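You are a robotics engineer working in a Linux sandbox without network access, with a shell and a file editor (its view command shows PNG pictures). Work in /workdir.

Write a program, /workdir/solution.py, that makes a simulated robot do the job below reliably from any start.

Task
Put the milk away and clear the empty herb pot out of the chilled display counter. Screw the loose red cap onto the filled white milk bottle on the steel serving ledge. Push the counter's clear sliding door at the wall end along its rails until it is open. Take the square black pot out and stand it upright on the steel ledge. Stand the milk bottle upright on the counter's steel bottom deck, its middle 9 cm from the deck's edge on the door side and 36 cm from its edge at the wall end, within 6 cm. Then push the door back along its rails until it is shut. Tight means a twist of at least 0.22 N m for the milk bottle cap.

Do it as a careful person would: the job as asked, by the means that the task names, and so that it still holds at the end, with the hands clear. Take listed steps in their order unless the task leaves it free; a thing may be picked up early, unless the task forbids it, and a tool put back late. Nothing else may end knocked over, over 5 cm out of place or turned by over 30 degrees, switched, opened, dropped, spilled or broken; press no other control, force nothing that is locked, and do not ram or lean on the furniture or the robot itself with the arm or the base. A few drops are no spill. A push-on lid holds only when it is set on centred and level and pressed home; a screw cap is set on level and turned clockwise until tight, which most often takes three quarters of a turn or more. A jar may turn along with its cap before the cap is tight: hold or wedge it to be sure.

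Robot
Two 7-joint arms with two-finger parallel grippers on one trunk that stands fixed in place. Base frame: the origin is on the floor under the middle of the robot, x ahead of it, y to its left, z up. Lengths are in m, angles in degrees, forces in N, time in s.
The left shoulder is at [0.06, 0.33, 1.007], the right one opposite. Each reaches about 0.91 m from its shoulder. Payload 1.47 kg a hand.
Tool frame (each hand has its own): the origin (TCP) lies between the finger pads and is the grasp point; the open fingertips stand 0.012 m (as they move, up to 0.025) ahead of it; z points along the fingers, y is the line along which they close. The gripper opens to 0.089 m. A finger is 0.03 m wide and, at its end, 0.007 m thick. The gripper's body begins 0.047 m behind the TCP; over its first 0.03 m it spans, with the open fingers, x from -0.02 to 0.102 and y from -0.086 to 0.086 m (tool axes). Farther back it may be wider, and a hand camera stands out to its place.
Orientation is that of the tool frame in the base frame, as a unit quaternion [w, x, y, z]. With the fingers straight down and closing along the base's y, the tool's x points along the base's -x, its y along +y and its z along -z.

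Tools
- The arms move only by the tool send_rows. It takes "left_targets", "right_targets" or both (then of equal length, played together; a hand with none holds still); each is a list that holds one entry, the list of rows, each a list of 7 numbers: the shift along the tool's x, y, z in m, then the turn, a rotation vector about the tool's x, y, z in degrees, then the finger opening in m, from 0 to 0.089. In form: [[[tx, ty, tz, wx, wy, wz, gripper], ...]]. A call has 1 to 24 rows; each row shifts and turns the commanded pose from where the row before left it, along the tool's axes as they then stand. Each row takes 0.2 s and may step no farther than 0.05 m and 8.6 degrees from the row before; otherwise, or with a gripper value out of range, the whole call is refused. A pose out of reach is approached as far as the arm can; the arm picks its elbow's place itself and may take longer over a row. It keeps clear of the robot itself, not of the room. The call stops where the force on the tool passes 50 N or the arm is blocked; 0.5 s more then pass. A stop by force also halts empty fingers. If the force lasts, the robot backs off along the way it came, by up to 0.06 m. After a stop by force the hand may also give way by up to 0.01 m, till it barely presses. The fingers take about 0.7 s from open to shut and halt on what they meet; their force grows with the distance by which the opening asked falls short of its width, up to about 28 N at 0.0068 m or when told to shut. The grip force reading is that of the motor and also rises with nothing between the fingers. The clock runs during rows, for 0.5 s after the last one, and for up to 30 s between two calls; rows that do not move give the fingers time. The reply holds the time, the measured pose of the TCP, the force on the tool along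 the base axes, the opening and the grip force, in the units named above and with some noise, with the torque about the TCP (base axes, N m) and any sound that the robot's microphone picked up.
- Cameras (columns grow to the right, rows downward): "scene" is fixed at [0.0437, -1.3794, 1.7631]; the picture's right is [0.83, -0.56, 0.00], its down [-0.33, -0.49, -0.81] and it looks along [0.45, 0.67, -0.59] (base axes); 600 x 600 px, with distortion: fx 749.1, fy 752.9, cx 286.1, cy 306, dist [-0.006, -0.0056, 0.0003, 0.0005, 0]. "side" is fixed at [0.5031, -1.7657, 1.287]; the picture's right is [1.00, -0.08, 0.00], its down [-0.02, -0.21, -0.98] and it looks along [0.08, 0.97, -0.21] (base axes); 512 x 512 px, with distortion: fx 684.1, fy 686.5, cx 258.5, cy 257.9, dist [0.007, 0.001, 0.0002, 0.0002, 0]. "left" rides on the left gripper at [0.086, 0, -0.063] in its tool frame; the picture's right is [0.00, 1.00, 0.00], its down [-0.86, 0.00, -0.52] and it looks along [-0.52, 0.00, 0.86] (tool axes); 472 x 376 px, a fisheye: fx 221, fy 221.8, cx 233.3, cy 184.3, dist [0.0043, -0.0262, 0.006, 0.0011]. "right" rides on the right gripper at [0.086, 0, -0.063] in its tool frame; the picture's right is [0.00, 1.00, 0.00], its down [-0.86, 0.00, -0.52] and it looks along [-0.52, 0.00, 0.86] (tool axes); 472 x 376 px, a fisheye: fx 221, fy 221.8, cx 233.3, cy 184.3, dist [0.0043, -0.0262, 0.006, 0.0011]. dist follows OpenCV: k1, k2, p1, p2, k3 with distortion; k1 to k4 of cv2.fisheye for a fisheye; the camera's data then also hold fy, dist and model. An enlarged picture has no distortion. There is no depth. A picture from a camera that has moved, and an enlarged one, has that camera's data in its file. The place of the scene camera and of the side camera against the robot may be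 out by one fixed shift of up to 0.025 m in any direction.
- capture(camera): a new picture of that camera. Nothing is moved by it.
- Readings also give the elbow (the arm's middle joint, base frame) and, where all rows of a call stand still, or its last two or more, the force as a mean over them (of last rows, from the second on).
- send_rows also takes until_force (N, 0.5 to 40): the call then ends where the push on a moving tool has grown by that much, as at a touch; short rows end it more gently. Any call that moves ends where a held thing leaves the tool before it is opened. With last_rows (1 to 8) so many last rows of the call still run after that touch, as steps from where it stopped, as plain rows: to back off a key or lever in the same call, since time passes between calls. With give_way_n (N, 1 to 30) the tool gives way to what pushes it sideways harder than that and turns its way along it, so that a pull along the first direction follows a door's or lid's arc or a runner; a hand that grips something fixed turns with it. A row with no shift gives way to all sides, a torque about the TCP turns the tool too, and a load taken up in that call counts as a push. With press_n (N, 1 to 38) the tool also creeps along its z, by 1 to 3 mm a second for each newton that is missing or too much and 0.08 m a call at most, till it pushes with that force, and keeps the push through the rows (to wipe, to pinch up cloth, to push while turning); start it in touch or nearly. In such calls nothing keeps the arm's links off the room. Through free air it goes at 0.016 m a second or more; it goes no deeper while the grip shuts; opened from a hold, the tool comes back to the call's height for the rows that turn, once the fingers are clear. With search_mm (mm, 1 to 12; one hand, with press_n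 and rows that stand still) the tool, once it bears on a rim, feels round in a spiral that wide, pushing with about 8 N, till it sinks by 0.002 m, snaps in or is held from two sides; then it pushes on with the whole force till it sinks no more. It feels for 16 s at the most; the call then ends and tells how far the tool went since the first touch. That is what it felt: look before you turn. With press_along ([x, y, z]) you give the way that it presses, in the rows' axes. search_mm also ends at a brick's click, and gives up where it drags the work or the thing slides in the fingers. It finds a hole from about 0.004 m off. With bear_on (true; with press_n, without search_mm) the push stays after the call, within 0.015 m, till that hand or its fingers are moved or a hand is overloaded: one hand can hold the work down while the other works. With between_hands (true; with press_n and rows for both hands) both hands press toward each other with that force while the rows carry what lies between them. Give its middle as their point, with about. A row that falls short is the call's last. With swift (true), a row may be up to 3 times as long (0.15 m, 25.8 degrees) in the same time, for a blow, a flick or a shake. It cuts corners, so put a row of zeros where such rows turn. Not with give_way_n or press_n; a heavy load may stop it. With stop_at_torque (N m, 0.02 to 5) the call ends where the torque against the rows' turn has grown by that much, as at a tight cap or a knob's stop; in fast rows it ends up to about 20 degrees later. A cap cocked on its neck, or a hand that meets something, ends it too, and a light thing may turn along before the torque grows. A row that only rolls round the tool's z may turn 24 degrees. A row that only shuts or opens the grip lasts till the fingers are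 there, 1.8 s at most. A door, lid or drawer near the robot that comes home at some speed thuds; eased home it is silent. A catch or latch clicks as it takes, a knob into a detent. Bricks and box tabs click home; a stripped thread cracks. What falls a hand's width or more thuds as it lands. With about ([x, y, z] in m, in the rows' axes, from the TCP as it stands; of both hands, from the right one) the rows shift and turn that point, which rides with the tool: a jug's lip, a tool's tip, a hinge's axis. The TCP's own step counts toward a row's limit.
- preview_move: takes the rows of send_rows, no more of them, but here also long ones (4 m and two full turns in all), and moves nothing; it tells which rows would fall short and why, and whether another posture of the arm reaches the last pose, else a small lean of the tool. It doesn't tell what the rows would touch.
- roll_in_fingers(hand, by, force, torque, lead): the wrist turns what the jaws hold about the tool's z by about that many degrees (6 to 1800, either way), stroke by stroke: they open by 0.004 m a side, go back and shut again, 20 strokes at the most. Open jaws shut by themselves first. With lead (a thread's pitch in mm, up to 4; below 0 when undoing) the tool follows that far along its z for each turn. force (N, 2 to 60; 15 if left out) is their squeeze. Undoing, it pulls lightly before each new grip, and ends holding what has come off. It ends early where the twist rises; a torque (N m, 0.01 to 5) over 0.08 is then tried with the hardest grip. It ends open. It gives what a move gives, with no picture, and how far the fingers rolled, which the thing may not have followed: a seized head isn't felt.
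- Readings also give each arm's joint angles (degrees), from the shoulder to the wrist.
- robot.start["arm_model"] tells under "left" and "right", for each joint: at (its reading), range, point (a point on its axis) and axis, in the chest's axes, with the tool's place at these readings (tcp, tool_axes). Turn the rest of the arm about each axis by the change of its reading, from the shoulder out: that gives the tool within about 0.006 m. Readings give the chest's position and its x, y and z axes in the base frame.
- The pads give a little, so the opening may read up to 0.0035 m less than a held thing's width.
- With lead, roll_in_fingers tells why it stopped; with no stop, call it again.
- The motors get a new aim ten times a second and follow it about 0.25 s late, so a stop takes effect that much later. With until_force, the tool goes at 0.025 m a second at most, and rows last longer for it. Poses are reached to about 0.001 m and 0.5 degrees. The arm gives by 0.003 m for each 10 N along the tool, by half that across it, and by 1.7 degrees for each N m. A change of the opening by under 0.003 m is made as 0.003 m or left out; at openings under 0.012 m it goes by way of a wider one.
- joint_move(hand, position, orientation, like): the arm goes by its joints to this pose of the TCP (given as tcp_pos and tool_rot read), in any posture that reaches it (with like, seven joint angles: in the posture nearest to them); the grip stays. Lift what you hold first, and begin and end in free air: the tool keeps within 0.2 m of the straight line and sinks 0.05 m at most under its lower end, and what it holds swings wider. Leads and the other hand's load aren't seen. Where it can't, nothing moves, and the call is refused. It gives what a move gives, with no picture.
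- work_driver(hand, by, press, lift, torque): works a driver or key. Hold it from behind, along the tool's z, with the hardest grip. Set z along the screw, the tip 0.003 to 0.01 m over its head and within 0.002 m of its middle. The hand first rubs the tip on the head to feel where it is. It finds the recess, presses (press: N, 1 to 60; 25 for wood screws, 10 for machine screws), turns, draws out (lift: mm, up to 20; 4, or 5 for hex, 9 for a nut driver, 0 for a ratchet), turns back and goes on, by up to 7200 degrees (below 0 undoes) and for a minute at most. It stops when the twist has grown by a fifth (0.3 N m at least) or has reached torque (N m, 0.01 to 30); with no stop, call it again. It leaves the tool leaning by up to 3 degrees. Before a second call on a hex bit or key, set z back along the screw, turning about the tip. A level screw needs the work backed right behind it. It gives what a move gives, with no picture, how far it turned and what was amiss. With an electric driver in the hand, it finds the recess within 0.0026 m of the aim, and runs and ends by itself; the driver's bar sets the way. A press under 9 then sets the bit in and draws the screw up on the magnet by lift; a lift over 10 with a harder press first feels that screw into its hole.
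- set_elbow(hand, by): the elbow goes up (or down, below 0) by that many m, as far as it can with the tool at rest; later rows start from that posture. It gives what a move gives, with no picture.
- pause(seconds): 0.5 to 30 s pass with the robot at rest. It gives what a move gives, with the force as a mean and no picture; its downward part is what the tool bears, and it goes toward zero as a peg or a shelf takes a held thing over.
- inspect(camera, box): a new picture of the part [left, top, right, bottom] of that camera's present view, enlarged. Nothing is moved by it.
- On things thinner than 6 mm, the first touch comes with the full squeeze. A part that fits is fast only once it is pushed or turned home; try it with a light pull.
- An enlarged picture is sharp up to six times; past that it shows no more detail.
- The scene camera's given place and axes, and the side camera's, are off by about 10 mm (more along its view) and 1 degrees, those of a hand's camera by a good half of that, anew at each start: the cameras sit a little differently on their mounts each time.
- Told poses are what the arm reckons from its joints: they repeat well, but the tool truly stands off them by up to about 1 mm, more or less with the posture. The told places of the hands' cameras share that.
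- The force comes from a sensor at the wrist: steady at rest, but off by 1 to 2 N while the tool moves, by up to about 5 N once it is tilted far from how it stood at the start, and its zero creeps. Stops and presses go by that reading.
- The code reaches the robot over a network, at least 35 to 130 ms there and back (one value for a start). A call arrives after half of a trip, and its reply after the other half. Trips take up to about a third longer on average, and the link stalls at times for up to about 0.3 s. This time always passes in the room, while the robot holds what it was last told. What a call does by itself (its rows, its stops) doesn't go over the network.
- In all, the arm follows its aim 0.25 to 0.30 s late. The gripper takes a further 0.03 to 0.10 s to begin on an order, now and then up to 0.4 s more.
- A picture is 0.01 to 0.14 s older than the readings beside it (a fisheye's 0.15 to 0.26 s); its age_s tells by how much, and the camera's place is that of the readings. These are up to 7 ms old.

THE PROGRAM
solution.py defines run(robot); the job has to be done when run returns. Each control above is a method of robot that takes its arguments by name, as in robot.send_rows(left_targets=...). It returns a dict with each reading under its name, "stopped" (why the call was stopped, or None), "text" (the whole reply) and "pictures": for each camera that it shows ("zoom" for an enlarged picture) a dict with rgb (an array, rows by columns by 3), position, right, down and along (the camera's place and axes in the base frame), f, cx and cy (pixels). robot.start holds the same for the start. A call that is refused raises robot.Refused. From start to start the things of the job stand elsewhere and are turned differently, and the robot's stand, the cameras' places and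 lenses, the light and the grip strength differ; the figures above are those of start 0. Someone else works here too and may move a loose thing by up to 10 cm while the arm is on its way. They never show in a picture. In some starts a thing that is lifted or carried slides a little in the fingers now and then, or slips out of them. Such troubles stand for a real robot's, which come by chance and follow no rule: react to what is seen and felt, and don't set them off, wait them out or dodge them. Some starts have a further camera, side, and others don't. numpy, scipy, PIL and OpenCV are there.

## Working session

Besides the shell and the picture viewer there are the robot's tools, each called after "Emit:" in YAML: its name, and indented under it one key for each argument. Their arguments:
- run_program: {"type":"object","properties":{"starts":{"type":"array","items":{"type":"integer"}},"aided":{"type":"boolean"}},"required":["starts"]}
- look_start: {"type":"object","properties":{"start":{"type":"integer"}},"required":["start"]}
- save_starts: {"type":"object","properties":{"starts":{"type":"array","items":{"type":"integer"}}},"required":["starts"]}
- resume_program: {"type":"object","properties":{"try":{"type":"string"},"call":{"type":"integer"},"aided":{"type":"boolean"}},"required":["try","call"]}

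Start 0 reads:
time: 0.0
left_tcp_pos: [0.3835, 0.0789, 1.1564]
left_tool_rot: [0.0, 0.0, 1.0, 0.0]
left_ft_force: [0.0, 0.0, 0.0]
left_ft_torque: [0.0, 0.0, 0.0]
left_width: 0.0889
left_finger_force: 0.0
left_joint angles: [36.4, -10.9, 1.2, 97.3, 0.2, 93.5, -142.4]
left_elbow: [0.056, 0.3311, 1.305]
right_tcp_pos: [0.4154, -0.2048, 1.0892]
right_tool_rot: [0.0, 0.0, 1.0, 0.0]
right_ft_force: [0.0, 0.0, 0.0]
right_ft_torque: [0.0, 0.0, 0.0]
right_width: 0.0889
right_finger_force: 0.1
right_joint angles: [83.3, -33.1, -46.8, 115.4, -23.5, 88.7, -137.9]
right_elbow: [0.0829, -0.4628, 1.2721]
chest position: [0.0001, 0.0, 1.0072]
chest axes: [[1.0, 0.0, 0.0], [0.0, 1.0, 0.0], [0.0, 0.0, 1.0]]
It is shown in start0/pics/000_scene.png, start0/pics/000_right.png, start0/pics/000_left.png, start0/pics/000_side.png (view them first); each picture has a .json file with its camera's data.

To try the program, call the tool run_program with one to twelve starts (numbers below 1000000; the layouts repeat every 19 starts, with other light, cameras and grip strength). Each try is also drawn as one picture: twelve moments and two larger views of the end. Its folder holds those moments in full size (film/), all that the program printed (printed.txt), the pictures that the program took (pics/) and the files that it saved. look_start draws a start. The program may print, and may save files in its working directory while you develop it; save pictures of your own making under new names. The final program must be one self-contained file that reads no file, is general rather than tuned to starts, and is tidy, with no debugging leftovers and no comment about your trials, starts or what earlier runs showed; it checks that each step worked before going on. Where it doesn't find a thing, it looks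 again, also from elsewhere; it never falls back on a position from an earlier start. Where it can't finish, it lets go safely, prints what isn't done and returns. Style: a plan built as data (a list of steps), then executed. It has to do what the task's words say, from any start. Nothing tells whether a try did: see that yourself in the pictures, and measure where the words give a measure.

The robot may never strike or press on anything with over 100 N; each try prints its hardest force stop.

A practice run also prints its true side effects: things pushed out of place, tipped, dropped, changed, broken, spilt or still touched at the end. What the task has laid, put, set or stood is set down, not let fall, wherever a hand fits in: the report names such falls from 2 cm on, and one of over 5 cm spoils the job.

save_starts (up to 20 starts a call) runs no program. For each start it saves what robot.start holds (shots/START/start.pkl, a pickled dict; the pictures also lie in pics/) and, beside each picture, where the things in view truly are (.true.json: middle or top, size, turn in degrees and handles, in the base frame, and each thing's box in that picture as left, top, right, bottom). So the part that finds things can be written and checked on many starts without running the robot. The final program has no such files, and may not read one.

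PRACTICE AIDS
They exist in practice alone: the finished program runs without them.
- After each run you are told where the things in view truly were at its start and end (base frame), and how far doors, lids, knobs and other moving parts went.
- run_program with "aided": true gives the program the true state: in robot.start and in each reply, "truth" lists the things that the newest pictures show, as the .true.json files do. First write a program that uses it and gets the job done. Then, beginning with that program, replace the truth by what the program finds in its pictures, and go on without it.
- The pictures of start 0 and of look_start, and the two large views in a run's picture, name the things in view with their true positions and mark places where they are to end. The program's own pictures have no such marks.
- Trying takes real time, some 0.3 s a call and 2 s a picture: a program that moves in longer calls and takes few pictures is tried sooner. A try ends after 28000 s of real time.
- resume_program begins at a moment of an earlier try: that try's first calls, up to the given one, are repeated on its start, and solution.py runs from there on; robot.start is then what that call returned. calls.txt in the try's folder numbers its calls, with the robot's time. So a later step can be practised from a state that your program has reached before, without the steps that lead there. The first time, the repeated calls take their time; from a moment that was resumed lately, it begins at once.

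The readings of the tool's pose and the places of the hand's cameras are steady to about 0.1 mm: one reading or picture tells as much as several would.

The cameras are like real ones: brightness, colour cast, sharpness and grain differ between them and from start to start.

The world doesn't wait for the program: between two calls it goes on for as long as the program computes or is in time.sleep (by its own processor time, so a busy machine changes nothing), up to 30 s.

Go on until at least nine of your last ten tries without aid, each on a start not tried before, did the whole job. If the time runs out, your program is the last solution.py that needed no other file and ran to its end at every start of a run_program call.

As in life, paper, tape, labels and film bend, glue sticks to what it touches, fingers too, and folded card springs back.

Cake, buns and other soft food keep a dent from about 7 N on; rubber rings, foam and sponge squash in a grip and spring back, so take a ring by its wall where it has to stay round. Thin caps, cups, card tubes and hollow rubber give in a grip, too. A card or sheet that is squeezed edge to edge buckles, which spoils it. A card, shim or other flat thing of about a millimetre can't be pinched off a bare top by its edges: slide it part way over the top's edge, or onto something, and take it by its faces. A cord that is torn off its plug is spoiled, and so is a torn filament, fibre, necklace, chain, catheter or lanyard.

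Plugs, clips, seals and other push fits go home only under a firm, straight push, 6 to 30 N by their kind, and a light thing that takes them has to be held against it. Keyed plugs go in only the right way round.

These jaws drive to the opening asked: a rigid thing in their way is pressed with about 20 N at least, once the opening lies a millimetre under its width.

```bash
cd /workdir; ls -laR . | head -50; cat start0/pics/*.json; nproc; free -g; python3 -c "import cv2, scipy, numpy; print(cv2.__version__, scipy.__version__, numpy.__version__)"
```

```text
.:
total 16
drwxr-xr-x  4 agent agent 4096 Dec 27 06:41 .
drwxr-xr-x 22 root  root  4096 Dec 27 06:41 ..
drwxr-xr-x  2 agent agent 4096 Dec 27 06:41 pics
drwxr-xr-x  3 agent agent 4096 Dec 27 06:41 start0

./pics:
total 8
drwxr-xr-x 2 agent agent 4096 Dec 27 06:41 .
drwxr-xr-x 4 agent agent 4096 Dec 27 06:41 ..

./start0:
total 12
drwxr-xr-x 3 agent agent 4096 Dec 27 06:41 .
drwxr-xr-x 4 agent agent 4096 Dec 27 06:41 ..
drwxr-xr-x 2 agent agent 4096 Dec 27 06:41 pics

./start0/pics:
total 1468
drwxr-xr-x 2 agent agent   4096 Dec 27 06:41 .
drwxr-xr-x 3 agent agent   4096 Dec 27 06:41 ..
-rw-r--r-- 1 agent agent    272 Jan  1  1970 000_left.json
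-rw-r--r-- 1 agent agent 253690 Jan  1  1970 000_left.png
-rw-r--r-- 1 agent agent    268 Jan  1  1970 000_right.json
-rw-r--r-- 1 agent agent 249816 Jan  1  1970 000_right.png
-rw-r--r-- 1 agent agent    277 Jan  1  1970 000_scene.json
-rw-r--r-- 1 agent agent 596060 Jan  1  1970 000_scene.png
-rw-r--r-- 1 agent agent    273 Jan  1  1970 000_side.json
-rw-r--r-- 1 agent agent 375924 Jan  1  1970 000_side.png
{"position": [0.2972, 0.0794, 1.2194], "right": [0.0014, 1.0, -0.0005], "down": [0.8555, -0.0009, 0.5178], "along": [0.5178, -0.0012, -0.8555], "f": 221.0, "cx": 233.3, "cy": 184.3, "fy": 221.8, "dist": [0.0043, -0.0262, 0.006, 0.0011], "model": "fisheye", "age_s": 0.201}{"position": [0.3289, -0.205, 1.152], "right": [0.0013, 1.0, 0.0002], "down": [0.8554, -0.0012, 0.518], "along": [0.518, -0.0006, -0.8554], "f": 221.0, "cx": 233.3, "cy": 184.3, "fy": 221.8, "dist": [0.0043, -0.0262, 0.006, 0.0011], "model": "fisheye", "age_s": 0.222}{"position": [0.0437, -1.3794, 1.7631], "right": [0.8283, -0.5603, 0.0], "down": [-0.3319, -0.4907, -0.8057], "along": [0.4514, 0.6673, -0.5924], "f": 749.1, "cx": 286.1, "cy": 306.0, "fy": 752.9, "dist": [-0.006, -0.0056, 0.0003, 0.0005, 0], "model": "radial", "age_s": 0.013}{"position": [0.5031, -1.7657, 1.287], "right": [0.9967, -0.0811, 0.0], "down": [-0.0174, -0.2135, -0.9768], "along": [0.0792, 0.9736, -0.2142], "f": 684.1, "cx": 258.5, "cy": 257.9, "fy": 686.5, "dist": [0.007, 0.001, 0.0002, 0.0002, 0], "model": "radial", "age_s": 0.038}2
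               total        used        free      shared  buff/cache   available
Mem:               3           0           3           0           0           3
Swap:              0           0           0
4.12.0 1.16.1 2.3.5
```

View /workdir/start0/pics/000_scene.png

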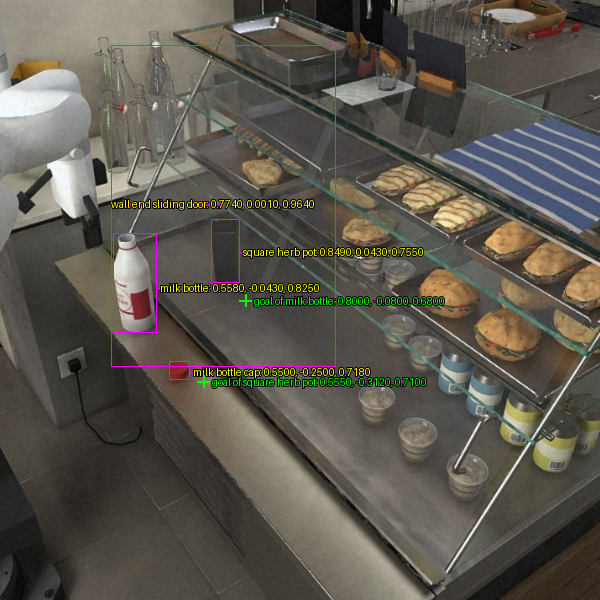

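View /workdir/start0/pics/000_right.png

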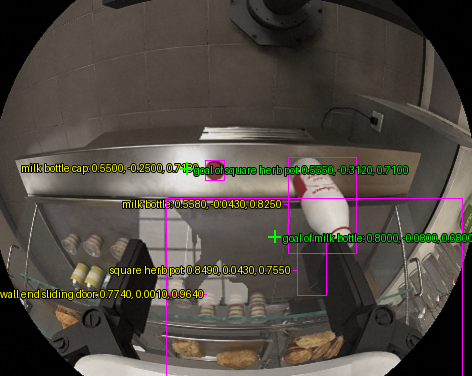

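View /workdir/start0/pics/000_left.png

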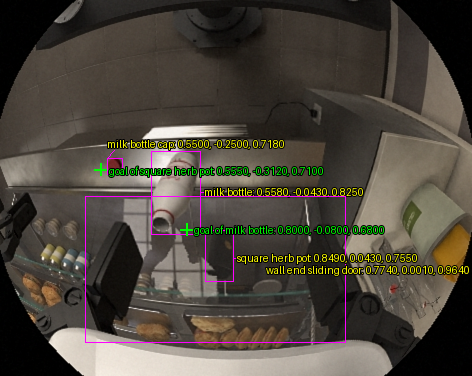

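View /workdir/start0/pics/000_side.png

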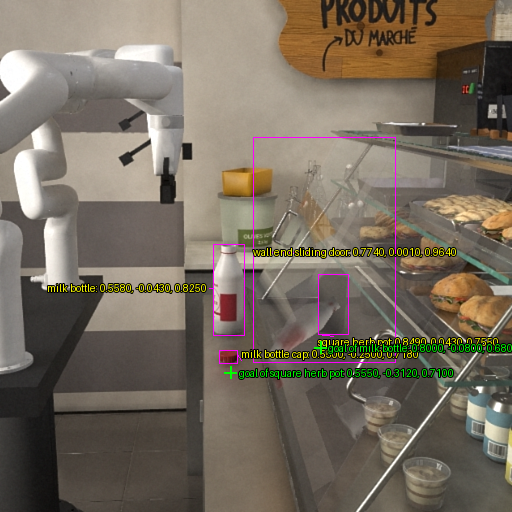

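Emit:
save_starts:
  starts: [0,1,2,3,4,5,6,7,8,9,10,11,12,13,14,15,16,17,18]

```text
shots/0: start.pkl, pics/000_scene.true.json, pics/000_right.true.json, pics/000_left.true.json, pics/000_side.true.json
shots/1: start.pkl, pics/000_scene.true.json, pics/000_right.true.json, pics/000_left.true.json, pics/000_side.true.json
shots/2: start.pkl, pics/000_scene.true.json, pics/000_right.true.json, pics/000_left.true.json, pics/000_side.true.json
shots/3: start.pkl, pics/000_scene.true.json, pics/000_right.true.json, pics/000_left.true.json, pics/000_side.true.json
shots/4: start.pkl, pics/000_scene.true.json, pics/000_right.true.json, pics/000_left.true.json, pics/000_side.true.json
shots/5: start.pkl, pics/000_scene.true.json, pics/000_right.true.json, pics/000_left.true.json, pics/000_side.true.json
shots/6: start.pkl, pics/000_scene.true.json, pics/000_right.true.json, pics/000_left.true.json, pics/000_side.true.json
shots/7: start.pkl, pics/000_scene.true.json, pics/000_right.true.json, pics/000_left.true.json
shots/8: start.pkl, pics/000_scene.true.json, pics/000_right.true.json, pics/000_left.true.json
shots/9: start.pkl, pics/000_scene.true.json, pics/000_right.true.json, pics/000_left.true.json, pics/000_side.true.json
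shots/10: start.pkl, pics/000_scene.true.json, pics/000_right.true.json, pics/000_left.true.json, pics/000_side.true.json
shots/11: start.pkl, pics/000_scene.true.json, pics/000_right.true.json, pics/000_left.true.json, pics/000_side.true.json
shots/12: start.pkl, pics/000_scene.true.json, pics/000_right.true.json, pics/000_left.true.json, pics/000_side.true.json
shots/13: start.pkl, pics/000_scene.true.json, pics/000_right.true.json, pics/000_left.true.json, pics/000_side.true.json
shots/14: start.pkl, pics/000_scene.true.json, pics/000_right.true.json, pics/000_left.true.json, pics/000_side.true.json
shots/15: start.pkl, pics/000_scene.true.json, pics/000_right.true.json, pics/000_left.true.json, pics/000_side.true.json
shots/16: start.pkl, pics/000_scene.true.json, pics/000_right.true.json, pics/000_left.true.json, pics/000_side.true.json
shots/17: start.pkl, pics/000_scene.true.json, pics/000_right.true.json, pics/000_left.true.json, pics/000_side.true.json
shots/18: start.pkl, pics/000_scene.true.json, pics/000_right.true.json, pics/000_left.true.json, pics/000_side.true.json
```

```bash
cd /workdir; ls -R shots/0; cat shots/0/pics/000_scene.true.json; python3 -c "
import pickle
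s=pickle.load(open('shots/0/start.pkl','rb'))
for k,v in s.items():
    if k=='pictures':
        for c,p in v.items(): print(c,{a:(b.shape if a=='rgb' else b) for a,b in p.items()})
    else: print(k,repr(v))
"
```

```text
shots/0:
pics
start.pkl

shots/0/pics:
000_left.json
000_left.png
000_left.true.json
000_right.json
000_right.png
000_right.true.json
000_scene.json
000_scene.png
000_scene.true.json
000_side.json
000_side.png
000_side.true.json
{"time_s": 0.0, "things": [{"name": "milk bottle", "centre": [0.558, -0.043, 0.825], "size": [0.078, 0.078, 0.23], "yaw": -79.0, "tilt": 0, "foot_top_z": [0.71, 0.94], "box": [113, 233, 156, 332]}, {"name": "wall end sliding door", "centre": [0.774, 0.001, 0.964], "handles": [[0.726, 0.268, 0.941]], "moves": "slides", "axis": [0.0, -1.0, 0.0], "now": 0.0, "shut_open": [0.0, 0.54], "box": [111, 45, 335, 366]}, {"name": "square herb pot", "centre": [0.849, 0.043, 0.755], "size": [0.068, 0.068, 0.15], "yaw": -123.0, "tilt": 0, "foot_top_z": [0.68, 0.83], "box": [211, 219, 239, 282]}, {"name": "steel serving ledge", "top": [0.555, -0.312, 0.71], "size": [0.12, 1.2], "yaw": 0.0}, {"name": "display counter deck", "top": [0.93, -0.312, 0.68], "size": [0.44, 1.18], "yaw": 0.0}, {"name": "milk bottle cap", "centre": [0.55, -0.25, 0.718], "size": [0.042, 0.042, 0.016], "yaw": 0.0, "tilt": 0, "foot_top_z": [0.71, 0.726], "box": [169, 361, 189, 379]}]}stopped None
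text 'time: 0.0\nleft_tcp_pos: [0.3835, 0.0789, 1.1564]\nleft_tool_rot: [0.0, 0.0, 1.0, 0.0]\nleft_ft_force: [0.0, 0.0, 0.0]\nleft_ft_torque: [0.0, 0.0, 0.0]\nleft_width: 0.0889\nleft_finger_force: 0.0\nleft_joint angles: [36.4, -10.9, 1.2, 97.3, 0.2, 93.5, -142.4]\nleft_elbow: [0.056, 0.3311, 1.305]\nright_tcp_pos: [0.4154, -0.2048, 1.0892]\nright_tool_rot: [0.0, 0.0, 1.0, 0.0]\nright_ft_force: [0.0, 0.0, 0.0]\nright_ft_torque: [0.0, 0.0, 0.0]\nright_width: 0.0889\nright_finger_force: 0.1\nright_joint angles: [83.3, -33.1, -46.8, 115.4, -23.5, 88.7, -137.9]\nright_elbow: [0.0829, -0.4628, 1.2721]\nchest position: [0.0001, 0.0, 1.0072]\nchest axes: [[1.0, 0.0, 0.0], [0.0, 1.0, 0.0], [0.0, 0.0, 1.0]]'
time 0.0
left_tcp_pos [0.3835, 0.0789, 1.1564]
left_tool_rot [0.0, 0.0, 1.0, 0.0]
left_ft_force [0.0, 0.0, 0.0]
left_ft_torque [0.0, 0.0, 0.0]
left_width 0.0889
left_finger_force 0.0
left_joint angles [36.4, -10.9, 1.2, 97.3, 0.2, 93.5, -142.4]
left_elbow [0.056, 0.3311, 1.305]
right_tcp_pos [0.4154, -0.2048, 1.0892]
right_tool_rot [0.0, 0.0, 1.0, 0.0]
right_ft_force [0.0, 0.0, 0.0]
right_ft_torque [0.0, 0.0, 0.0]
right_width 0.0889
right_finger_force 0.1
right_joint angles [83.3, -33.1, -46.8, 115.4, -23.5, 88.7, -137.9]
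right_elbow [0.0829, -0.4628, 1.2721]
chest position [0.0001, 0.0, 1.0072]
chest axes [[1.0, 0.0, 0.0], [0.0, 1.0, 0.0], [0.0, 0.0, 1.0]]
scene {'position': array([ 0.0437, -1.3794,  1.7631]), 'right': array([ 0.8283, -0.5603,  0.    ]), 'down': array([-0.3319, -0.4907, -0.8057]), 'along': array([ 0.4514,  0.6673, -0.5924]), 'f': 749.1, 'cx': 286.1, 'cy': 306.0, 'fy': 752.9, 'dist': array([-0.006 , -0.0056,  0.0003,  0.0005,  0.    ]), 'model': 'radial', 'age_s': 0.013, 'rgb': (600, 600, 3)}
right {'position': array([ 0.3289, -0.205 ,  1.152 ]), 'right': array([1.3e-03, 1.0e+00, 2.0e-04]), 'down': array([ 0.8554, -0.0012,  0.518 ]), 'along': array([ 5.180e-01, -6.000e-04, -8.554e-01]), 'f': 221.0, 'cx': 233.3, 'cy': 184.3, 'fy': 221.8, 'dist': array([ 0.0043, -0.0262,  0.006 ,  0.0011]), 'model': 'fisheye', 'age_s': 0.222, 'rgb': (376, 472, 3)}
left {'position': array([0.2972, 0.0794, 1.2194]), 'right': array([ 1.4e-03,  1.0e+00, -5.0e-04]), 'down': array([ 0.8555, -0.0009,  0.5178]), 'along': array([ 0.5178, -0.0012, -0.8555]), 'f': 221.0, 'cx': 233.3, 'cy': 184.3, 'fy': 221.8, 'dist': array([ 0.0043, -0.0262,  0.006 ,  0.0011]), 'model': 'fisheye', 'age_s': 0.201, 'rgb': (376, 472, 3)}
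side {'position': array([ 0.5031, -1.7657,  1.287 ]), 'right': array([ 0.9967, -0.0811,  0.    ]), 'down': array([-0.0174, -0.2135, -0.9768]), 'along': array([ 0.0792,  0.9736, -0.2142]), 'f': 684.1, 'cx': 258.5, 'cy': 257.9, 'fy': 686.5, 'dist': array([0.007 , 0.001 , 0.0002, 0.0002, 0.    ]), 'model': 'radial', 'age_s': 0.038, 'rgb': (512, 512, 3)}
arm_model {'left': {'at': [36.39, -10.86, 1.21, 97.31, 0.23, 93.54, -142.41], 'range': [[-175.0, 175.0], [-116.0, 118.0], [-175.0, 175.0], [-3.0, 181.0], [-175.0, 175.0], [-95.0, 178.0], [-175.0, 175.0]], 'point': [[0.06, 0.33, 0.0], [0.06, 0.33, 0.0], [0.0156, 0.3628, 0.2878], [0.0564, 0.3313, 0.2976], [0.3232, 0.1254, 0.3962], [0.3232, 0.1254, 0.3962], [0.3835, 0.079, 0.2992]], 'axis': [[0.0, 0.0, -1.0], [0.5933, 0.8049, 0.0], [0.1517, -0.1118, -0.9821], [0.61, 0.7924, 0.004], [-0.7907, 0.609, -0.0619], [0.6102, 0.7923, 0.0], [-0.0002, 0.0001, 1.0]], 'slides': [False, False, False, False, False, False, False], 'tcp': [0.3835, 0.079, 0.1494], 'tool_axes': [[-1.0, 0.0002, -0.0002], [0.0002, 1.0, -0.0001], [0.0002, -0.0001, -1.0]]}, 'right': {'at': [83.29, -33.09, -46.79, 115.4, -23.47, 88.73, -137.89], 'range': [[-175.0, 175.0], [-116.0, 118.0], [-175.0, 175.0], [-3.0, 181.0], [-175.0, 175.0], [-95.0, 178.0], [-175.0, 175.0]], 'point': [[0.06, -0.33, 0.0], [0.06, -0.33, 0.0], [0.0413, -0.4889, 0.2455], [0.0828, -0.4635, 0.2651], [0.3587, -0.2558, 0.3288], [0.3587, -0.2558, 0.3288], [0.4152, -0.2048, 0.2318]], 'axis': [[0.0, 0.0, 1.0], [-0.9931, 0.1169, 0.0], [-0.0638, -0.5423, 0.8378], [-0.6086, 0.6865, 0.398], [0.7419, 0.6702, -0.0216], [-0.6704, 0.742, -0.0002], [0.0005, 0.0002, -1.0]], 'slides': [False, False, False, False, False, False, False], 'tcp': [0.4152, -0.2048, 0.082], 'tool_axes': [[-1.0, 0.0002, -0.0005], [0.0002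, 1.0, 0.0002], [0.0005, 0.0002, -1.0]]}}
```

```bash
cd /workdir; python3 -c "
import pickle,json,glob
for i in range(19):
    s=pickle.load(open(f'shots/{i}/start.pkl','rb'))
    T={}
    for f in glob.glob(f'shots/{i}/pics/*.true.json'):
        for t in json.load(open(f))['things']: T[t['name']]=t
    print('---',i, s['left_tcp_pos'], s['left_tool_rot'], s['right_tcp_pos'], s['right_tool_rot'],s['chest position'], 'scene',s['pictures']['scene']['position'], s['pictures']['scene']['f'], 'side', s['pictures'].get('side',{}).get('position'))
    for n,t in T.items():
        print('   ',n,{k:v for k,v in t.items() if k not in('name','box','moves')})
"
python3 - <<'E'
from PIL import Image
for cam,sz in (('scene',600),):
  for part,rng in enumerate((range(0,9),range(9,18))):
    im=Image.new('RGB',(1800,1800))
    for k,i in enumerate(rng):
        im.paste(Image.open(f'/workdir/shots/{i}/pics/000_{cam}.png').resize((600,600)),((k%3)*600,(k//3)*600))
    im.save(f'/workdir/pics/m_{cam}{part}.png')
E
```

```text
--- 0 [0.3835, 0.0789, 1.1564] [0.0, 0.0, 1.0, 0.0] [0.4154, -0.2048, 1.0892] [0.0, 0.0, 1.0, 0.0] [0.0001, 0.0, 1.0072] scene [ 0.0437 -1.3794  1.7631] 749.1 side [ 0.5031 -1.7657  1.287 ]
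    milk bottle {'centre': [0.558, -0.043, 0.825], 'size': [0.078, 0.078, 0.23], 'yaw': -79.0, 'tilt': 0, 'foot_top_z': [0.71, 0.94]}
    wall end sliding door {'centre': [0.774, 0.001, 0.964], 'handles': [[0.726, 0.268, 0.941]], 'axis': [0.0, -1.0, 0.0], 'now': 0.0, 'shut_open': [0.0, 0.54]}
    square herb pot {'centre': [0.849, 0.043, 0.755], 'size': [0.068, 0.068, 0.15], 'yaw': -123.0, 'tilt': 0, 'foot_top_z': [0.68, 0.83]}
    steel serving ledge {'top': [0.555, -0.312, 0.71], 'size': [0.12, 1.2], 'yaw': 0.0}
    display counter deck {'top': [0.93, -0.312, 0.68], 'size': [0.44, 1.18], 'yaw': 0.0}
    milk bottle cap {'centre': [0.55, -0.25, 0.718], 'size': [0.042, 0.042, 0.016], 'yaw': 0.0, 'tilt': 0, 'foot_top_z': [0.71, 0.726]}
--- 1 [0.3645, 0.1431, 1.0979] [0.0, 0.001, 1.0, 0.001] [0.3648, -0.1427, 1.1089] [0.0, 0.001, 1.0, 0.0] [0.0, -0.0, 1.0072] scene [ 0.5497 -1.2035  2.1138] 599.0 side [ 0.6983 -0.1082  2.1006]
    milk bottle {'centre': [0.628, -0.067, 0.825], 'size': [0.078, 0.078, 0.23], 'yaw': -71.0, 'tilt': 0, 'foot_top_z': [0.71, 0.94]}
    wall end sliding door {'centre': [0.824, 0.051, 0.964], 'handles': [[0.776, 0.318, 0.941]], 'axis': [0.0, -1.0, 0.0], 'now': 0.0, 'shut_open': [0.0, 0.54]}
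    square herb pot {'centre': [0.871, 0.176, 0.755], 'size': [0.068, 0.068, 0.15], 'yaw': 11.0, 'tilt': 0, 'foot_top_z': [0.68, 0.83]}
    steel serving ledge {'top': [0.605, -0.263, 0.71], 'size': [0.12, 1.2], 'yaw': 0.0}
    display counter deck {'top': [0.98, -0.263, 0.68], 'size': [0.44, 1.18], 'yaw': 0.0}
--- 2 [0.376, 0.1087, 1.162] [0.0, 0.0, 1.0, 0.0] [0.3955, -0.2411, 1.0788] [0.001, 0.001, 1.0, 0.001] [-0.0001, -0.0001, 1.007] scene [ 0.1185 -1.3323  1.8815] 690.7 side [ 0.0604 -1.2226  1.24  ]
    milk bottle {'centre': [0.533, -0.072, 0.825], 'size': [0.078, 0.078, 0.23], 'yaw': -45.0, 'tilt': 0, 'foot_top_z': [0.71, 0.94]}
    wall end sliding door {'centre': [0.774, 0.001, 0.964], 'handles': [[0.726, 0.268, 0.941]], 'axis': [0.0, -1.0, 0.0], 'now': 0.0, 'shut_open': [0.0, 0.54]}
    square herb pot {'centre': [0.761, -0.06, 0.755], 'size': [0.068, 0.068, 0.15], 'yaw': -164.0, 'tilt': 0, 'foot_top_z': [0.68, 0.83]}
    steel serving ledge {'top': [0.555, -0.312, 0.71], 'size': [0.12, 1.2], 'yaw': 0.0}
    display counter deck {'top': [0.93, -0.312, 0.68], 'size': [0.44, 1.18], 'yaw': 0.0}
    milk bottle cap {'centre': [0.55, -0.25, 0.718], 'size': [0.042, 0.042, 0.016], 'yaw': 0.0, 'tilt': 0, 'foot_top_z': [0.71, 0.726]}
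--- 3 [0.3829, 0.0814, 1.096] [-0.002, -0.001, 1.0, 0.0] [0.3445, -0.1859, 1.1463] [0.0, 0.0, 1.0, 0.0] [-0.0001, -0.0, 1.007] scene [ 0.2649 -1.3505  1.9415] 642.0 side [ 0.5057 -1.776   1.2517]
    milk bottle {'centre': [0.542, -0.038, 0.825], 'size': [0.078, 0.078, 0.23], 'yaw': -1.0, 'tilt': 0, 'foot_top_z': [0.71, 0.94]}
    wall end sliding door {'centre': [0.774, 0.001, 0.964], 'handles': [[0.726, 0.268, 0.941]], 'axis': [0.0, -1.0, 0.0], 'now': 0.0, 'shut_open': [0.0, 0.54]}
    square herb pot {'centre': [0.805, -0.03, 0.755], 'size': [0.068, 0.068, 0.15], 'yaw': -137.0, 'tilt': 0, 'foot_top_z': [0.68, 0.83]}
    steel serving ledge {'top': [0.555, -0.312, 0.71], 'size': [0.12, 1.2], 'yaw': 0.0}
    display counter deck {'top': [0.93, -0.312, 0.68], 'size': [0.44, 1.18], 'yaw': 0.0}
--- 4 [0.3865, 0.063, 1.1277] [0.0, 0.0, 1.0, 0.0] [0.3516, -0.3016, 1.1435] [0.0, 0.0, 1.0, 0.0] [-0.0002, 0.0002, 1.007] scene [ 0.208  -1.3645  1.9263] 647.2 side [ 0.8102 -2.2082  1.3442]
    milk bottle {'centre': [0.536, -0.118, 0.825], 'size': [0.078, 0.078, 0.23], 'yaw': 163.0, 'tilt': 0, 'foot_top_z': [0.71, 0.94]}
    wall end sliding door {'centre': [0.774, -0.049, 0.964], 'handles': [[0.726, 0.218, 0.941]], 'axis': [0.0, -1.0, 0.0], 'now': 0.0, 'shut_open': [0.0, 0.54]}
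    square herb pot {'centre': [0.798, -0.147, 0.755], 'size': [0.068, 0.068, 0.15], 'yaw': -176.0, 'tilt': 0, 'foot_top_z': [0.68, 0.83]}
    steel serving ledge {'top': [0.555, -0.363, 0.71], 'size': [0.12, 1.2], 'yaw': 0.0}
    display counter deck {'top': [0.93, -0.363, 0.68], 'size': [0.44, 1.18], 'yaw': 0.0}
--- 5 [0.3541, 0.1671, 1.1448] [0.001, 0.0, 1.0, 0.0] [0.3361, -0.2024, 1.145] [0.0, 0.001, 1.0, 0.001] [-0.0, 0.0002, 1.0069] scene [ 0.4029 -1.1742  1.5868] 507.3 side [ 0.8442 -2.1063  1.4607]
    milk bottle {'centre': [0.583, -0.031, 0.825], 'size': [0.078, 0.078, 0.23], 'yaw': -6.0, 'tilt': 0, 'foot_top_z': [0.71, 0.94]}
    wall end sliding door {'centre': [0.774, 0.051, 0.964], 'handles': [[0.726, 0.318, 0.941]], 'axis': [0.0, -1.0, 0.0], 'now': 0.0, 'shut_open': [0.0, 0.54]}
    square herb pot {'centre': [0.841, 0.127, 0.755], 'size': [0.068, 0.068, 0.15], 'yaw': 178.0, 'tilt': 0, 'foot_top_z': [0.68, 0.83]}
    steel serving ledge {'top': [0.555, -0.263, 0.71], 'size': [0.12, 1.2], 'yaw': 0.0}
    display counter deck {'top': [0.93, -0.263, 0.68], 'size': [0.44, 1.18], 'yaw': 0.0}
--- 6 [0.3787, 0.099, 1.1406] [0.0, 0.0, 1.0, 0.0] [0.3173, -0.23, 1.1451] [0.0, 0.0, 1.0, 0.0] [-0.0, -0.0, 1.007] scene [ 0.1873 -1.4019  1.8594] 660.0 side [-0.2744 -1.4202  1.246 ]
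    milk bottle {'centre': [0.572, -0.088, 0.825], 'size': [0.078, 0.078, 0.23], 'yaw': -1.0, 'tilt': 0, 'foot_top_z': [0.71, 0.94]}
    wall end sliding door {'centre': [0.774, -0.049, 0.964], 'handles': [[0.726, 0.218, 0.941]], 'axis': [0.0, -1.0, 0.0], 'now': 0.0, 'shut_open': [0.0, 0.54]}
    square herb pot {'centre': [0.76, -0.146, 0.755], 'size': [0.068, 0.068, 0.15], 'yaw': -101.0, 'tilt': 0, 'foot_top_z': [0.68, 0.83]}
    steel serving ledge {'top': [0.555, -0.363, 0.71], 'size': [0.12, 1.2], 'yaw': 0.0}
    display counter deck {'top': [0.93, -0.363, 0.68], 'size': [0.44, 1.18], 'yaw': 0.0}
--- 7 [0.3852, 0.0717, 1.1483] [0.001, 0.0, 1.0, 0.0] [0.439, -0.2504, 1.1323] [0.0, 0.001, 1.0, 0.0] [-0.0002, 0.0, 1.0069] scene [ 0.0173 -0.0124  1.4988] 258.7 side None
    milk bottle {'centre': [0.623, -0.154, 0.825], 'size': [0.078, 0.078, 0.23], 'yaw': -58.0, 'tilt': 0, 'foot_top_z': [0.71, 0.94]}
    wall end sliding door {'centre': [0.824, -0.049, 0.964], 'handles': [[0.776, 0.218, 0.941]], 'axis': [0.0, -1.0, 0.0], 'now': 0.0, 'shut_open': [0.0, 0.54]}
    square herb pot {'centre': [0.803, 0.204, 0.755], 'size': [0.068, 0.068, 0.15], 'yaw': 148.0, 'tilt': 0, 'foot_top_z': [0.68, 0.83]}
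    steel serving ledge {'top': [0.605, -0.363, 0.71], 'size': [0.12, 1.2], 'yaw': 0.0}
    milk bottle cap {'centre': [0.6, -0.3, 0.718], 'size': [0.042, 0.042, 0.016], 'yaw': 0.0, 'tilt': 0, 'foot_top_z': [0.71, 0.726]}
--- 8 [0.3852, 0.0691, 1.1791] [0.0, 0.0, 1.0, 0.0] [0.3459, -0.1842, 1.1167] [0.0, -0.001, 1.0, 0.0] [-0.0001, 0.0001, 1.007] scene [ 0.7454 -1.7976  1.1615] 826.3 side None
    milk bottle {'centre': [0.575, -0.098, 0.825], 'size': [0.078, 0.078, 0.23], 'yaw': 110.0, 'tilt': 0, 'foot_top_z': [0.71, 0.94]}
    wall end sliding door {'centre': [0.774, 0.001, 0.964], 'handles': [[0.726, 0.268, 0.941]], 'axis': [0.0, -1.0, 0.0], 'now': 0.0, 'shut_open': [0.0, 0.54]}
    square herb pot {'centre': [0.869, 0.021, 0.755], 'size': [0.068, 0.068, 0.15], 'yaw': -141.0, 'tilt': 0, 'foot_top_z': [0.68, 0.83]}
    steel serving ledge {'top': [0.555, -0.312, 0.71], 'size': [0.12, 1.2], 'yaw': 0.0}
    display counter deck {'top': [0.93, -0.312, 0.68], 'size': [0.44, 1.18], 'yaw': 0.0}
    milk bottle cap {'centre': [0.55, -0.25, 0.718], 'size': [0.042, 0.042, 0.016], 'yaw': 0.0, 'tilt': 0, 'foot_top_z': [0.71, 0.726]}
--- 9 [0.3764, 0.1089, 1.1584] [0.0, 0.0, 1.0, 0.0] [0.3573, -0.1602, 1.1195] [0.0, 0.001, 1.0, 0.0] [0.0, -0.0, 1.007] scene [ 0.0359 -0.8884  1.6321] 826.3 side [ 0.3212 -2.1051  1.257 ]
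    milk bottle {'centre': [0.57, 0.023, 0.825], 'size': [0.078, 0.078, 0.23], 'yaw': -150.0, 'tilt': 0, 'foot_top_z': [0.71, 0.94]}
    wall end sliding door {'centre': [0.774, 0.051, 0.964], 'handles': [[0.726, 0.318, 0.941]], 'axis': [0.0, -1.0, 0.0], 'now': 0.0, 'shut_open': [0.0, 0.54]}
    square herb pot {'centre': [0.768, -0.095, 0.755], 'size': [0.068, 0.068, 0.15], 'yaw': -159.0, 'tilt': 0, 'foot_top_z': [0.68, 0.83]}
    steel serving ledge {'top': [0.555, -0.263, 0.71], 'size': [0.12, 1.2], 'yaw': 0.0}
    display counter deck {'top': [0.93, -0.263, 0.68], 'size': [0.44, 1.18], 'yaw': 0.0}
    milk bottle cap {'centre': [0.55, -0.2, 0.718], 'size': [0.042, 0.042, 0.016], 'yaw': 0.0, 'tilt': 0, 'foot_top_z': [0.71, 0.726]}
--- 10 [0.3644, 0.1436, 1.1251] [0.0, 0.0, 1.0, 0.0] [0.4259, -0.2723, 1.139] [0.0, 0.0, 1.0, 0.001] [-0.0001, -0.0, 1.0071] scene [ 0.2585 -1.3175  1.9451] 651.5 side [-0.6322 -1.5565  1.416 ]
    milk bottle {'centre': [0.535, -0.099, 0.825], 'size': [0.078, 0.078, 0.23], 'yaw': 152.0, 'tilt': 0, 'foot_top_z': [0.71, 0.94]}
    wall end sliding door {'centre': [0.774, 0.051, 0.964], 'handles': [[0.726, 0.318, 0.941]], 'axis': [0.0, -1.0, 0.0], 'now': 0.0, 'shut_open': [0.0, 0.54]}
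    square herb pot {'centre': [0.839, 0.171, 0.755], 'size': [0.068, 0.068, 0.15], 'yaw': -69.0, 'tilt': 0, 'foot_top_z': [0.68, 0.83]}
    steel serving ledge {'top': [0.555, -0.263, 0.71], 'size': [0.12, 1.2], 'yaw': 0.0}
    display counter deck {'top': [0.93, -0.263, 0.68], 'size': [0.44, 1.18], 'yaw': 0.0}
    milk bottle cap {'centre': [0.55, -0.2, 0.718], 'size': [0.042, 0.042, 0.016], 'yaw': 0.0, 'tilt': 0, 'foot_top_z': [0.71, 0.726]}
--- 11 [0.3805, 0.0918, 1.1633] [0.0, 0.0, 1.0, 0.0] [0.4103, -0.3421, 1.0821] [0.001, 0.0, 1.0, 0.0] [0.0001, -0.0001, 1.0071] scene [ 0.3809 -1.2239  1.6086] 490.3 side [ 0.6608 -0.1305  2.0799]
    milk bottle {'centre': [0.545, -0.125, 0.825], 'size': [0.078, 0.078, 0.23], 'yaw': -17.0, 'tilt': 0, 'foot_top_z': [0.71, 0.94]}
    wall end sliding door {'centre': [0.774, -0.049, 0.964], 'handles': [[0.726, 0.218, 0.941]], 'axis': [0.0, -1.0, 0.0], 'now': 0.0, 'shut_open': [0.0, 0.54]}
    square herb pot {'centre': [0.818, -0.129, 0.755], 'size': [0.068, 0.068, 0.15], 'yaw': 66.0, 'tilt': 0, 'foot_top_z': [0.68, 0.83]}
    steel serving ledge {'top': [0.555, -0.363, 0.71], 'size': [0.12, 1.2], 'yaw': 0.0}
    display counter deck {'top': [0.93, -0.363, 0.68], 'size': [0.44, 1.18], 'yaw': 0.0}
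    milk bottle cap {'centre': [0.55, -0.3, 0.718], 'size': [0.042, 0.042, 0.016], 'yaw': 0.0, 'tilt': 0, 'foot_top_z': [0.71, 0.726]}
--- 12 [0.3792, 0.0974, 1.1347] [0.0, 0.0, 1.0, 0.0] [0.3479, -0.1798, 1.1776] [0.0, 0.0, 1.0, 0.001] [-0.0001, 0.0001, 1.0071] scene [ 0.9457 -1.1194  2.1842] 620.7 side [ 0.6406 -0.1112  2.1109]
    milk bottle {'centre': [0.523, -0.098, 0.825], 'size': [0.078, 0.078, 0.23], 'yaw': 7.0, 'tilt': 0, 'foot_top_z': [0.71, 0.94]}
    wall end sliding door {'centre': [0.774, 0.051, 0.964], 'handles': [[0.726, 0.318, 0.941]], 'axis': [0.0, -1.0, 0.0], 'now': 0.0, 'shut_open': [0.0, 0.54]}
    square herb pot {'centre': [0.774, 0.129, 0.755], 'size': [0.068, 0.068, 0.15], 'yaw': -18.0, 'tilt': 0, 'foot_top_z': [0.68, 0.83]}
    steel serving ledge {'top': [0.555, -0.263, 0.71], 'size': [0.12, 1.2], 'yaw': 0.0}
    display counter deck {'top': [0.93, -0.263, 0.68], 'size': [0.44, 1.18], 'yaw': 0.0}
--- 13 [0.3603, 0.5299, 1.0922] [-0.001, 0.001, 1.0, 0.0] [0.3911, 0.0036, 1.1411] [0.0, 0.0, 1.0, 0.0] [0.0, -0.0003, 1.0069] scene [ 1.0517 -1.0186  1.6852] 742.9 side [ 1.5953 -0.9717  1.1613]
    milk bottle {'centre': [0.538, 0.238, 0.825], 'size': [0.078, 0.078, 0.23], 'yaw': -157.0, 'tilt': 0, 'foot_top_z': [0.71, 0.94]}
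    wall end sliding door {'centre': [0.582, 0.513, 0.964], 'handles': [[0.36, 0.668, 0.941]], 'axis': [0.71, -0.71, 0.0], 'now': 0.0, 'shut_open': [0.0, 0.54]}
    square herb pot {'centre': [0.685, 0.597, 0.755], 'size': [0.068, 0.068, 0.15], 'yaw': -48.0, 'tilt': 0, 'foot_top_z': [0.68, 0.83]}
    steel serving ledge {'top': [0.649, 0.136, 0.71], 'size': [0.12, 1.2], 'yaw': 45.0}
    display counter deck {'top': [0.914, 0.401, 0.68], 'size': [0.44, 1.18], 'yaw': 45.0}
    small flatbread sandwich {'centre': [0.693, 0.654, 0.954], 'corners': [[0.638, 0.687, 0.95], [0.696, 0.588, 0.949], [0.736, 0.606, 0.952], [0.696, 0.712, 0.958]], 'top_z': 0.974}
    steel sandwich tray {'centre': [0.674, 0.776, 0.947], 'size': [0.282, 0.357, 0.024], 'yaw': 48.0, 'tilt': 0, 'foot_top_z': [0.935, 0.959]}
--- 14 [0.3681, 0.1342, 1.0753] [0.0, 0.0, 1.0, 0.0] [0.3491, -0.1776, 1.1599] [0.001, 0.0, 1.0, -0.001] [0.0001, 0.0, 1.0071] scene [ 0.9732 -0.9786  1.8269] 497.3 side [-0.2976 -1.3565  1.2045]
    milk bottle {'centre': [0.543, -0.088, 0.825], 'size': [0.078, 0.078, 0.23], 'yaw': -43.0, 'tilt': 0, 'foot_top_z': [0.71, 0.94]}
    wall end sliding door {'centre': [0.774, 0.051, 0.964], 'handles': [[0.726, 0.318, 0.941]], 'axis': [0.0, -1.0, 0.0], 'now': 0.0, 'shut_open': [0.0, 0.54]}
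    square herb pot {'centre': [0.743, -0.026, 0.755], 'size': [0.068, 0.068, 0.15], 'yaw': -105.0, 'tilt': 0, 'foot_top_z': [0.68, 0.83]}
    steel serving ledge {'top': [0.555, -0.263, 0.71], 'size': [0.12, 1.2], 'yaw': 0.0}
    display counter deck {'top': [0.93, -0.263, 0.68], 'size': [0.44, 1.18], 'yaw': 0.0}
--- 15 [0.3616, 0.1505, 1.1496] [0.0, 0.0, 1.0, 0.0] [0.332, -0.2072, 1.1769] [0.0, 0.0, 1.0, 0.0] [-0.0002, -0.0002, 1.007] scene [ 0.8221 -1.0359  1.8085] 487.2 side [ 0.5808 -1.4064  1.1158]
    milk bottle {'centre': [0.564, -0.089, 0.825], 'size': [0.078, 0.078, 0.23], 'yaw': 92.0, 'tilt': 0, 'foot_top_z': [0.71, 0.94]}
    wall end sliding door {'centre': [0.774, 0.051, 0.964], 'handles': [[0.726, 0.318, 0.941]], 'axis': [0.0, -1.0, 0.0], 'now': 0.0, 'shut_open': [0.0, 0.54]}
    square herb pot {'centre': [0.857, 0.077, 0.755], 'size': [0.068, 0.068, 0.15], 'yaw': 97.0, 'tilt': 0, 'foot_top_z': [0.68, 0.83]}
    steel serving ledge {'top': [0.555, -0.263, 0.71], 'size': [0.12, 1.2], 'yaw': 0.0}
    display counter deck {'top': [0.93, -0.263, 0.68], 'size': [0.44, 1.18], 'yaw': 0.0}
--- 16 [0.3755, 0.1116, 1.1243] [0.001, 0.001, 1.0, -0.001] [0.3509, -0.1745, 1.1662] [0.0, 0.002, 1.0, 0.0] [-0.0001, -0.0, 1.0068] scene [ 0.4613 -1.2117  1.6283] 491.1 side [ 0.7377 -2.196   1.2746]
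    milk bottle {'centre': [0.556, -0.04, 0.825], 'size': [0.078, 0.078, 0.23], 'yaw': -110.0, 'tilt': 0, 'foot_top_z': [0.71, 0.94]}
    wall end sliding door {'centre': [0.774, 0.001, 0.964], 'handles': [[0.726, 0.268, 0.941]], 'axis': [0.0, -1.0, 0.0], 'now': 0.0, 'shut_open': [0.0, 0.54]}
    square herb pot {'centre': [0.843, 0.247, 0.755], 'size': [0.068, 0.068, 0.15], 'yaw': 141.0, 'tilt': 0, 'foot_top_z': [0.68, 0.83]}
    steel serving ledge {'top': [0.555, -0.312, 0.71], 'size': [0.12, 1.2], 'yaw': 0.0}
    display counter deck {'top': [0.93, -0.312, 0.68], 'size': [0.44, 1.18], 'yaw': 0.0}
--- 17 [0.3789, 0.0984, 1.1236] [0.001, -0.001, 1.0, -0.001] [0.3778, -0.2681, 1.0876] [0.002, -0.001, 1.0, -0.003] [-0.0001, -0.0001, 1.0071] scene [ 0.2304 -1.304   1.9738] 641.9 side [ 0.1678 -1.2472  1.3596]
    milk bottle {'centre': [0.527, -0.123, 0.825], 'size': [0.078, 0.078, 0.23], 'yaw': -69.0, 'tilt': 0, 'foot_top_z': [0.71, 0.94]}
    wall end sliding door {'centre': [0.774, 0.001, 0.964], 'handles': [[0.726, 0.268, 0.941]], 'axis': [0.0, -1.0, 0.0], 'now': 0.0, 'shut_open': [0.0, 0.54]}
    square herb pot {'centre': [0.756, -0.013, 0.755], 'size': [0.068, 0.068, 0.15], 'yaw': 119.0, 'tilt': 0, 'foot_top_z': [0.68, 0.83]}
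    steel serving ledge {'top': [0.555, -0.312, 0.71], 'size': [0.12, 1.2], 'yaw': 0.0}
    display counter deck {'top': [0.93, -0.312, 0.68], 'size': [0.44, 1.18], 'yaw': 0.0}
    milk bottle cap {'centre': [0.55, -0.25, 0.718], 'size': [0.042, 0.042, 0.016], 'yaw': 0.0, 'tilt': 0, 'foot_top_z': [0.71, 0.726]}
--- 18 [0.3819, 0.0854, 1.1232] [0.0, 0.0, 1.0, -0.001] [0.3309, -0.2099, 1.1508] [0.0, 0.0, 1.0, -0.001] [0.0, 0.0001, 1.0068] scene [ 0.3178 -1.1834  1.5622] 517.1 side [ 0.7129 -0.0673  2.0764]
    milk bottle {'centre': [0.581, -0.142, 0.825], 'size': [0.078, 0.078, 0.23], 'yaw': -56.0, 'tilt': 0, 'foot_top_z': [0.71, 0.94]}
    wall end sliding door {'centre': [0.774, 0.001, 0.964], 'handles': [[0.726, 0.268, 0.941]], 'axis': [0.0, -1.0, 0.0], 'now': 0.0, 'shut_open': [0.0, 0.54]}
    square herb pot {'centre': [0.778, 0.074, 0.755], 'size': [0.068, 0.068, 0.15], 'yaw': 24.0, 'tilt': 0, 'foot_top_z': [0.68, 0.83]}
    steel serving ledge {'top': [0.555, -0.312, 0.71], 'size': [0.12, 1.2], 'yaw': 0.0}
    display counter deck {'top': [0.93, -0.312, 0.68], 'size': [0.44, 1.18], 'yaw': 0.0}
```

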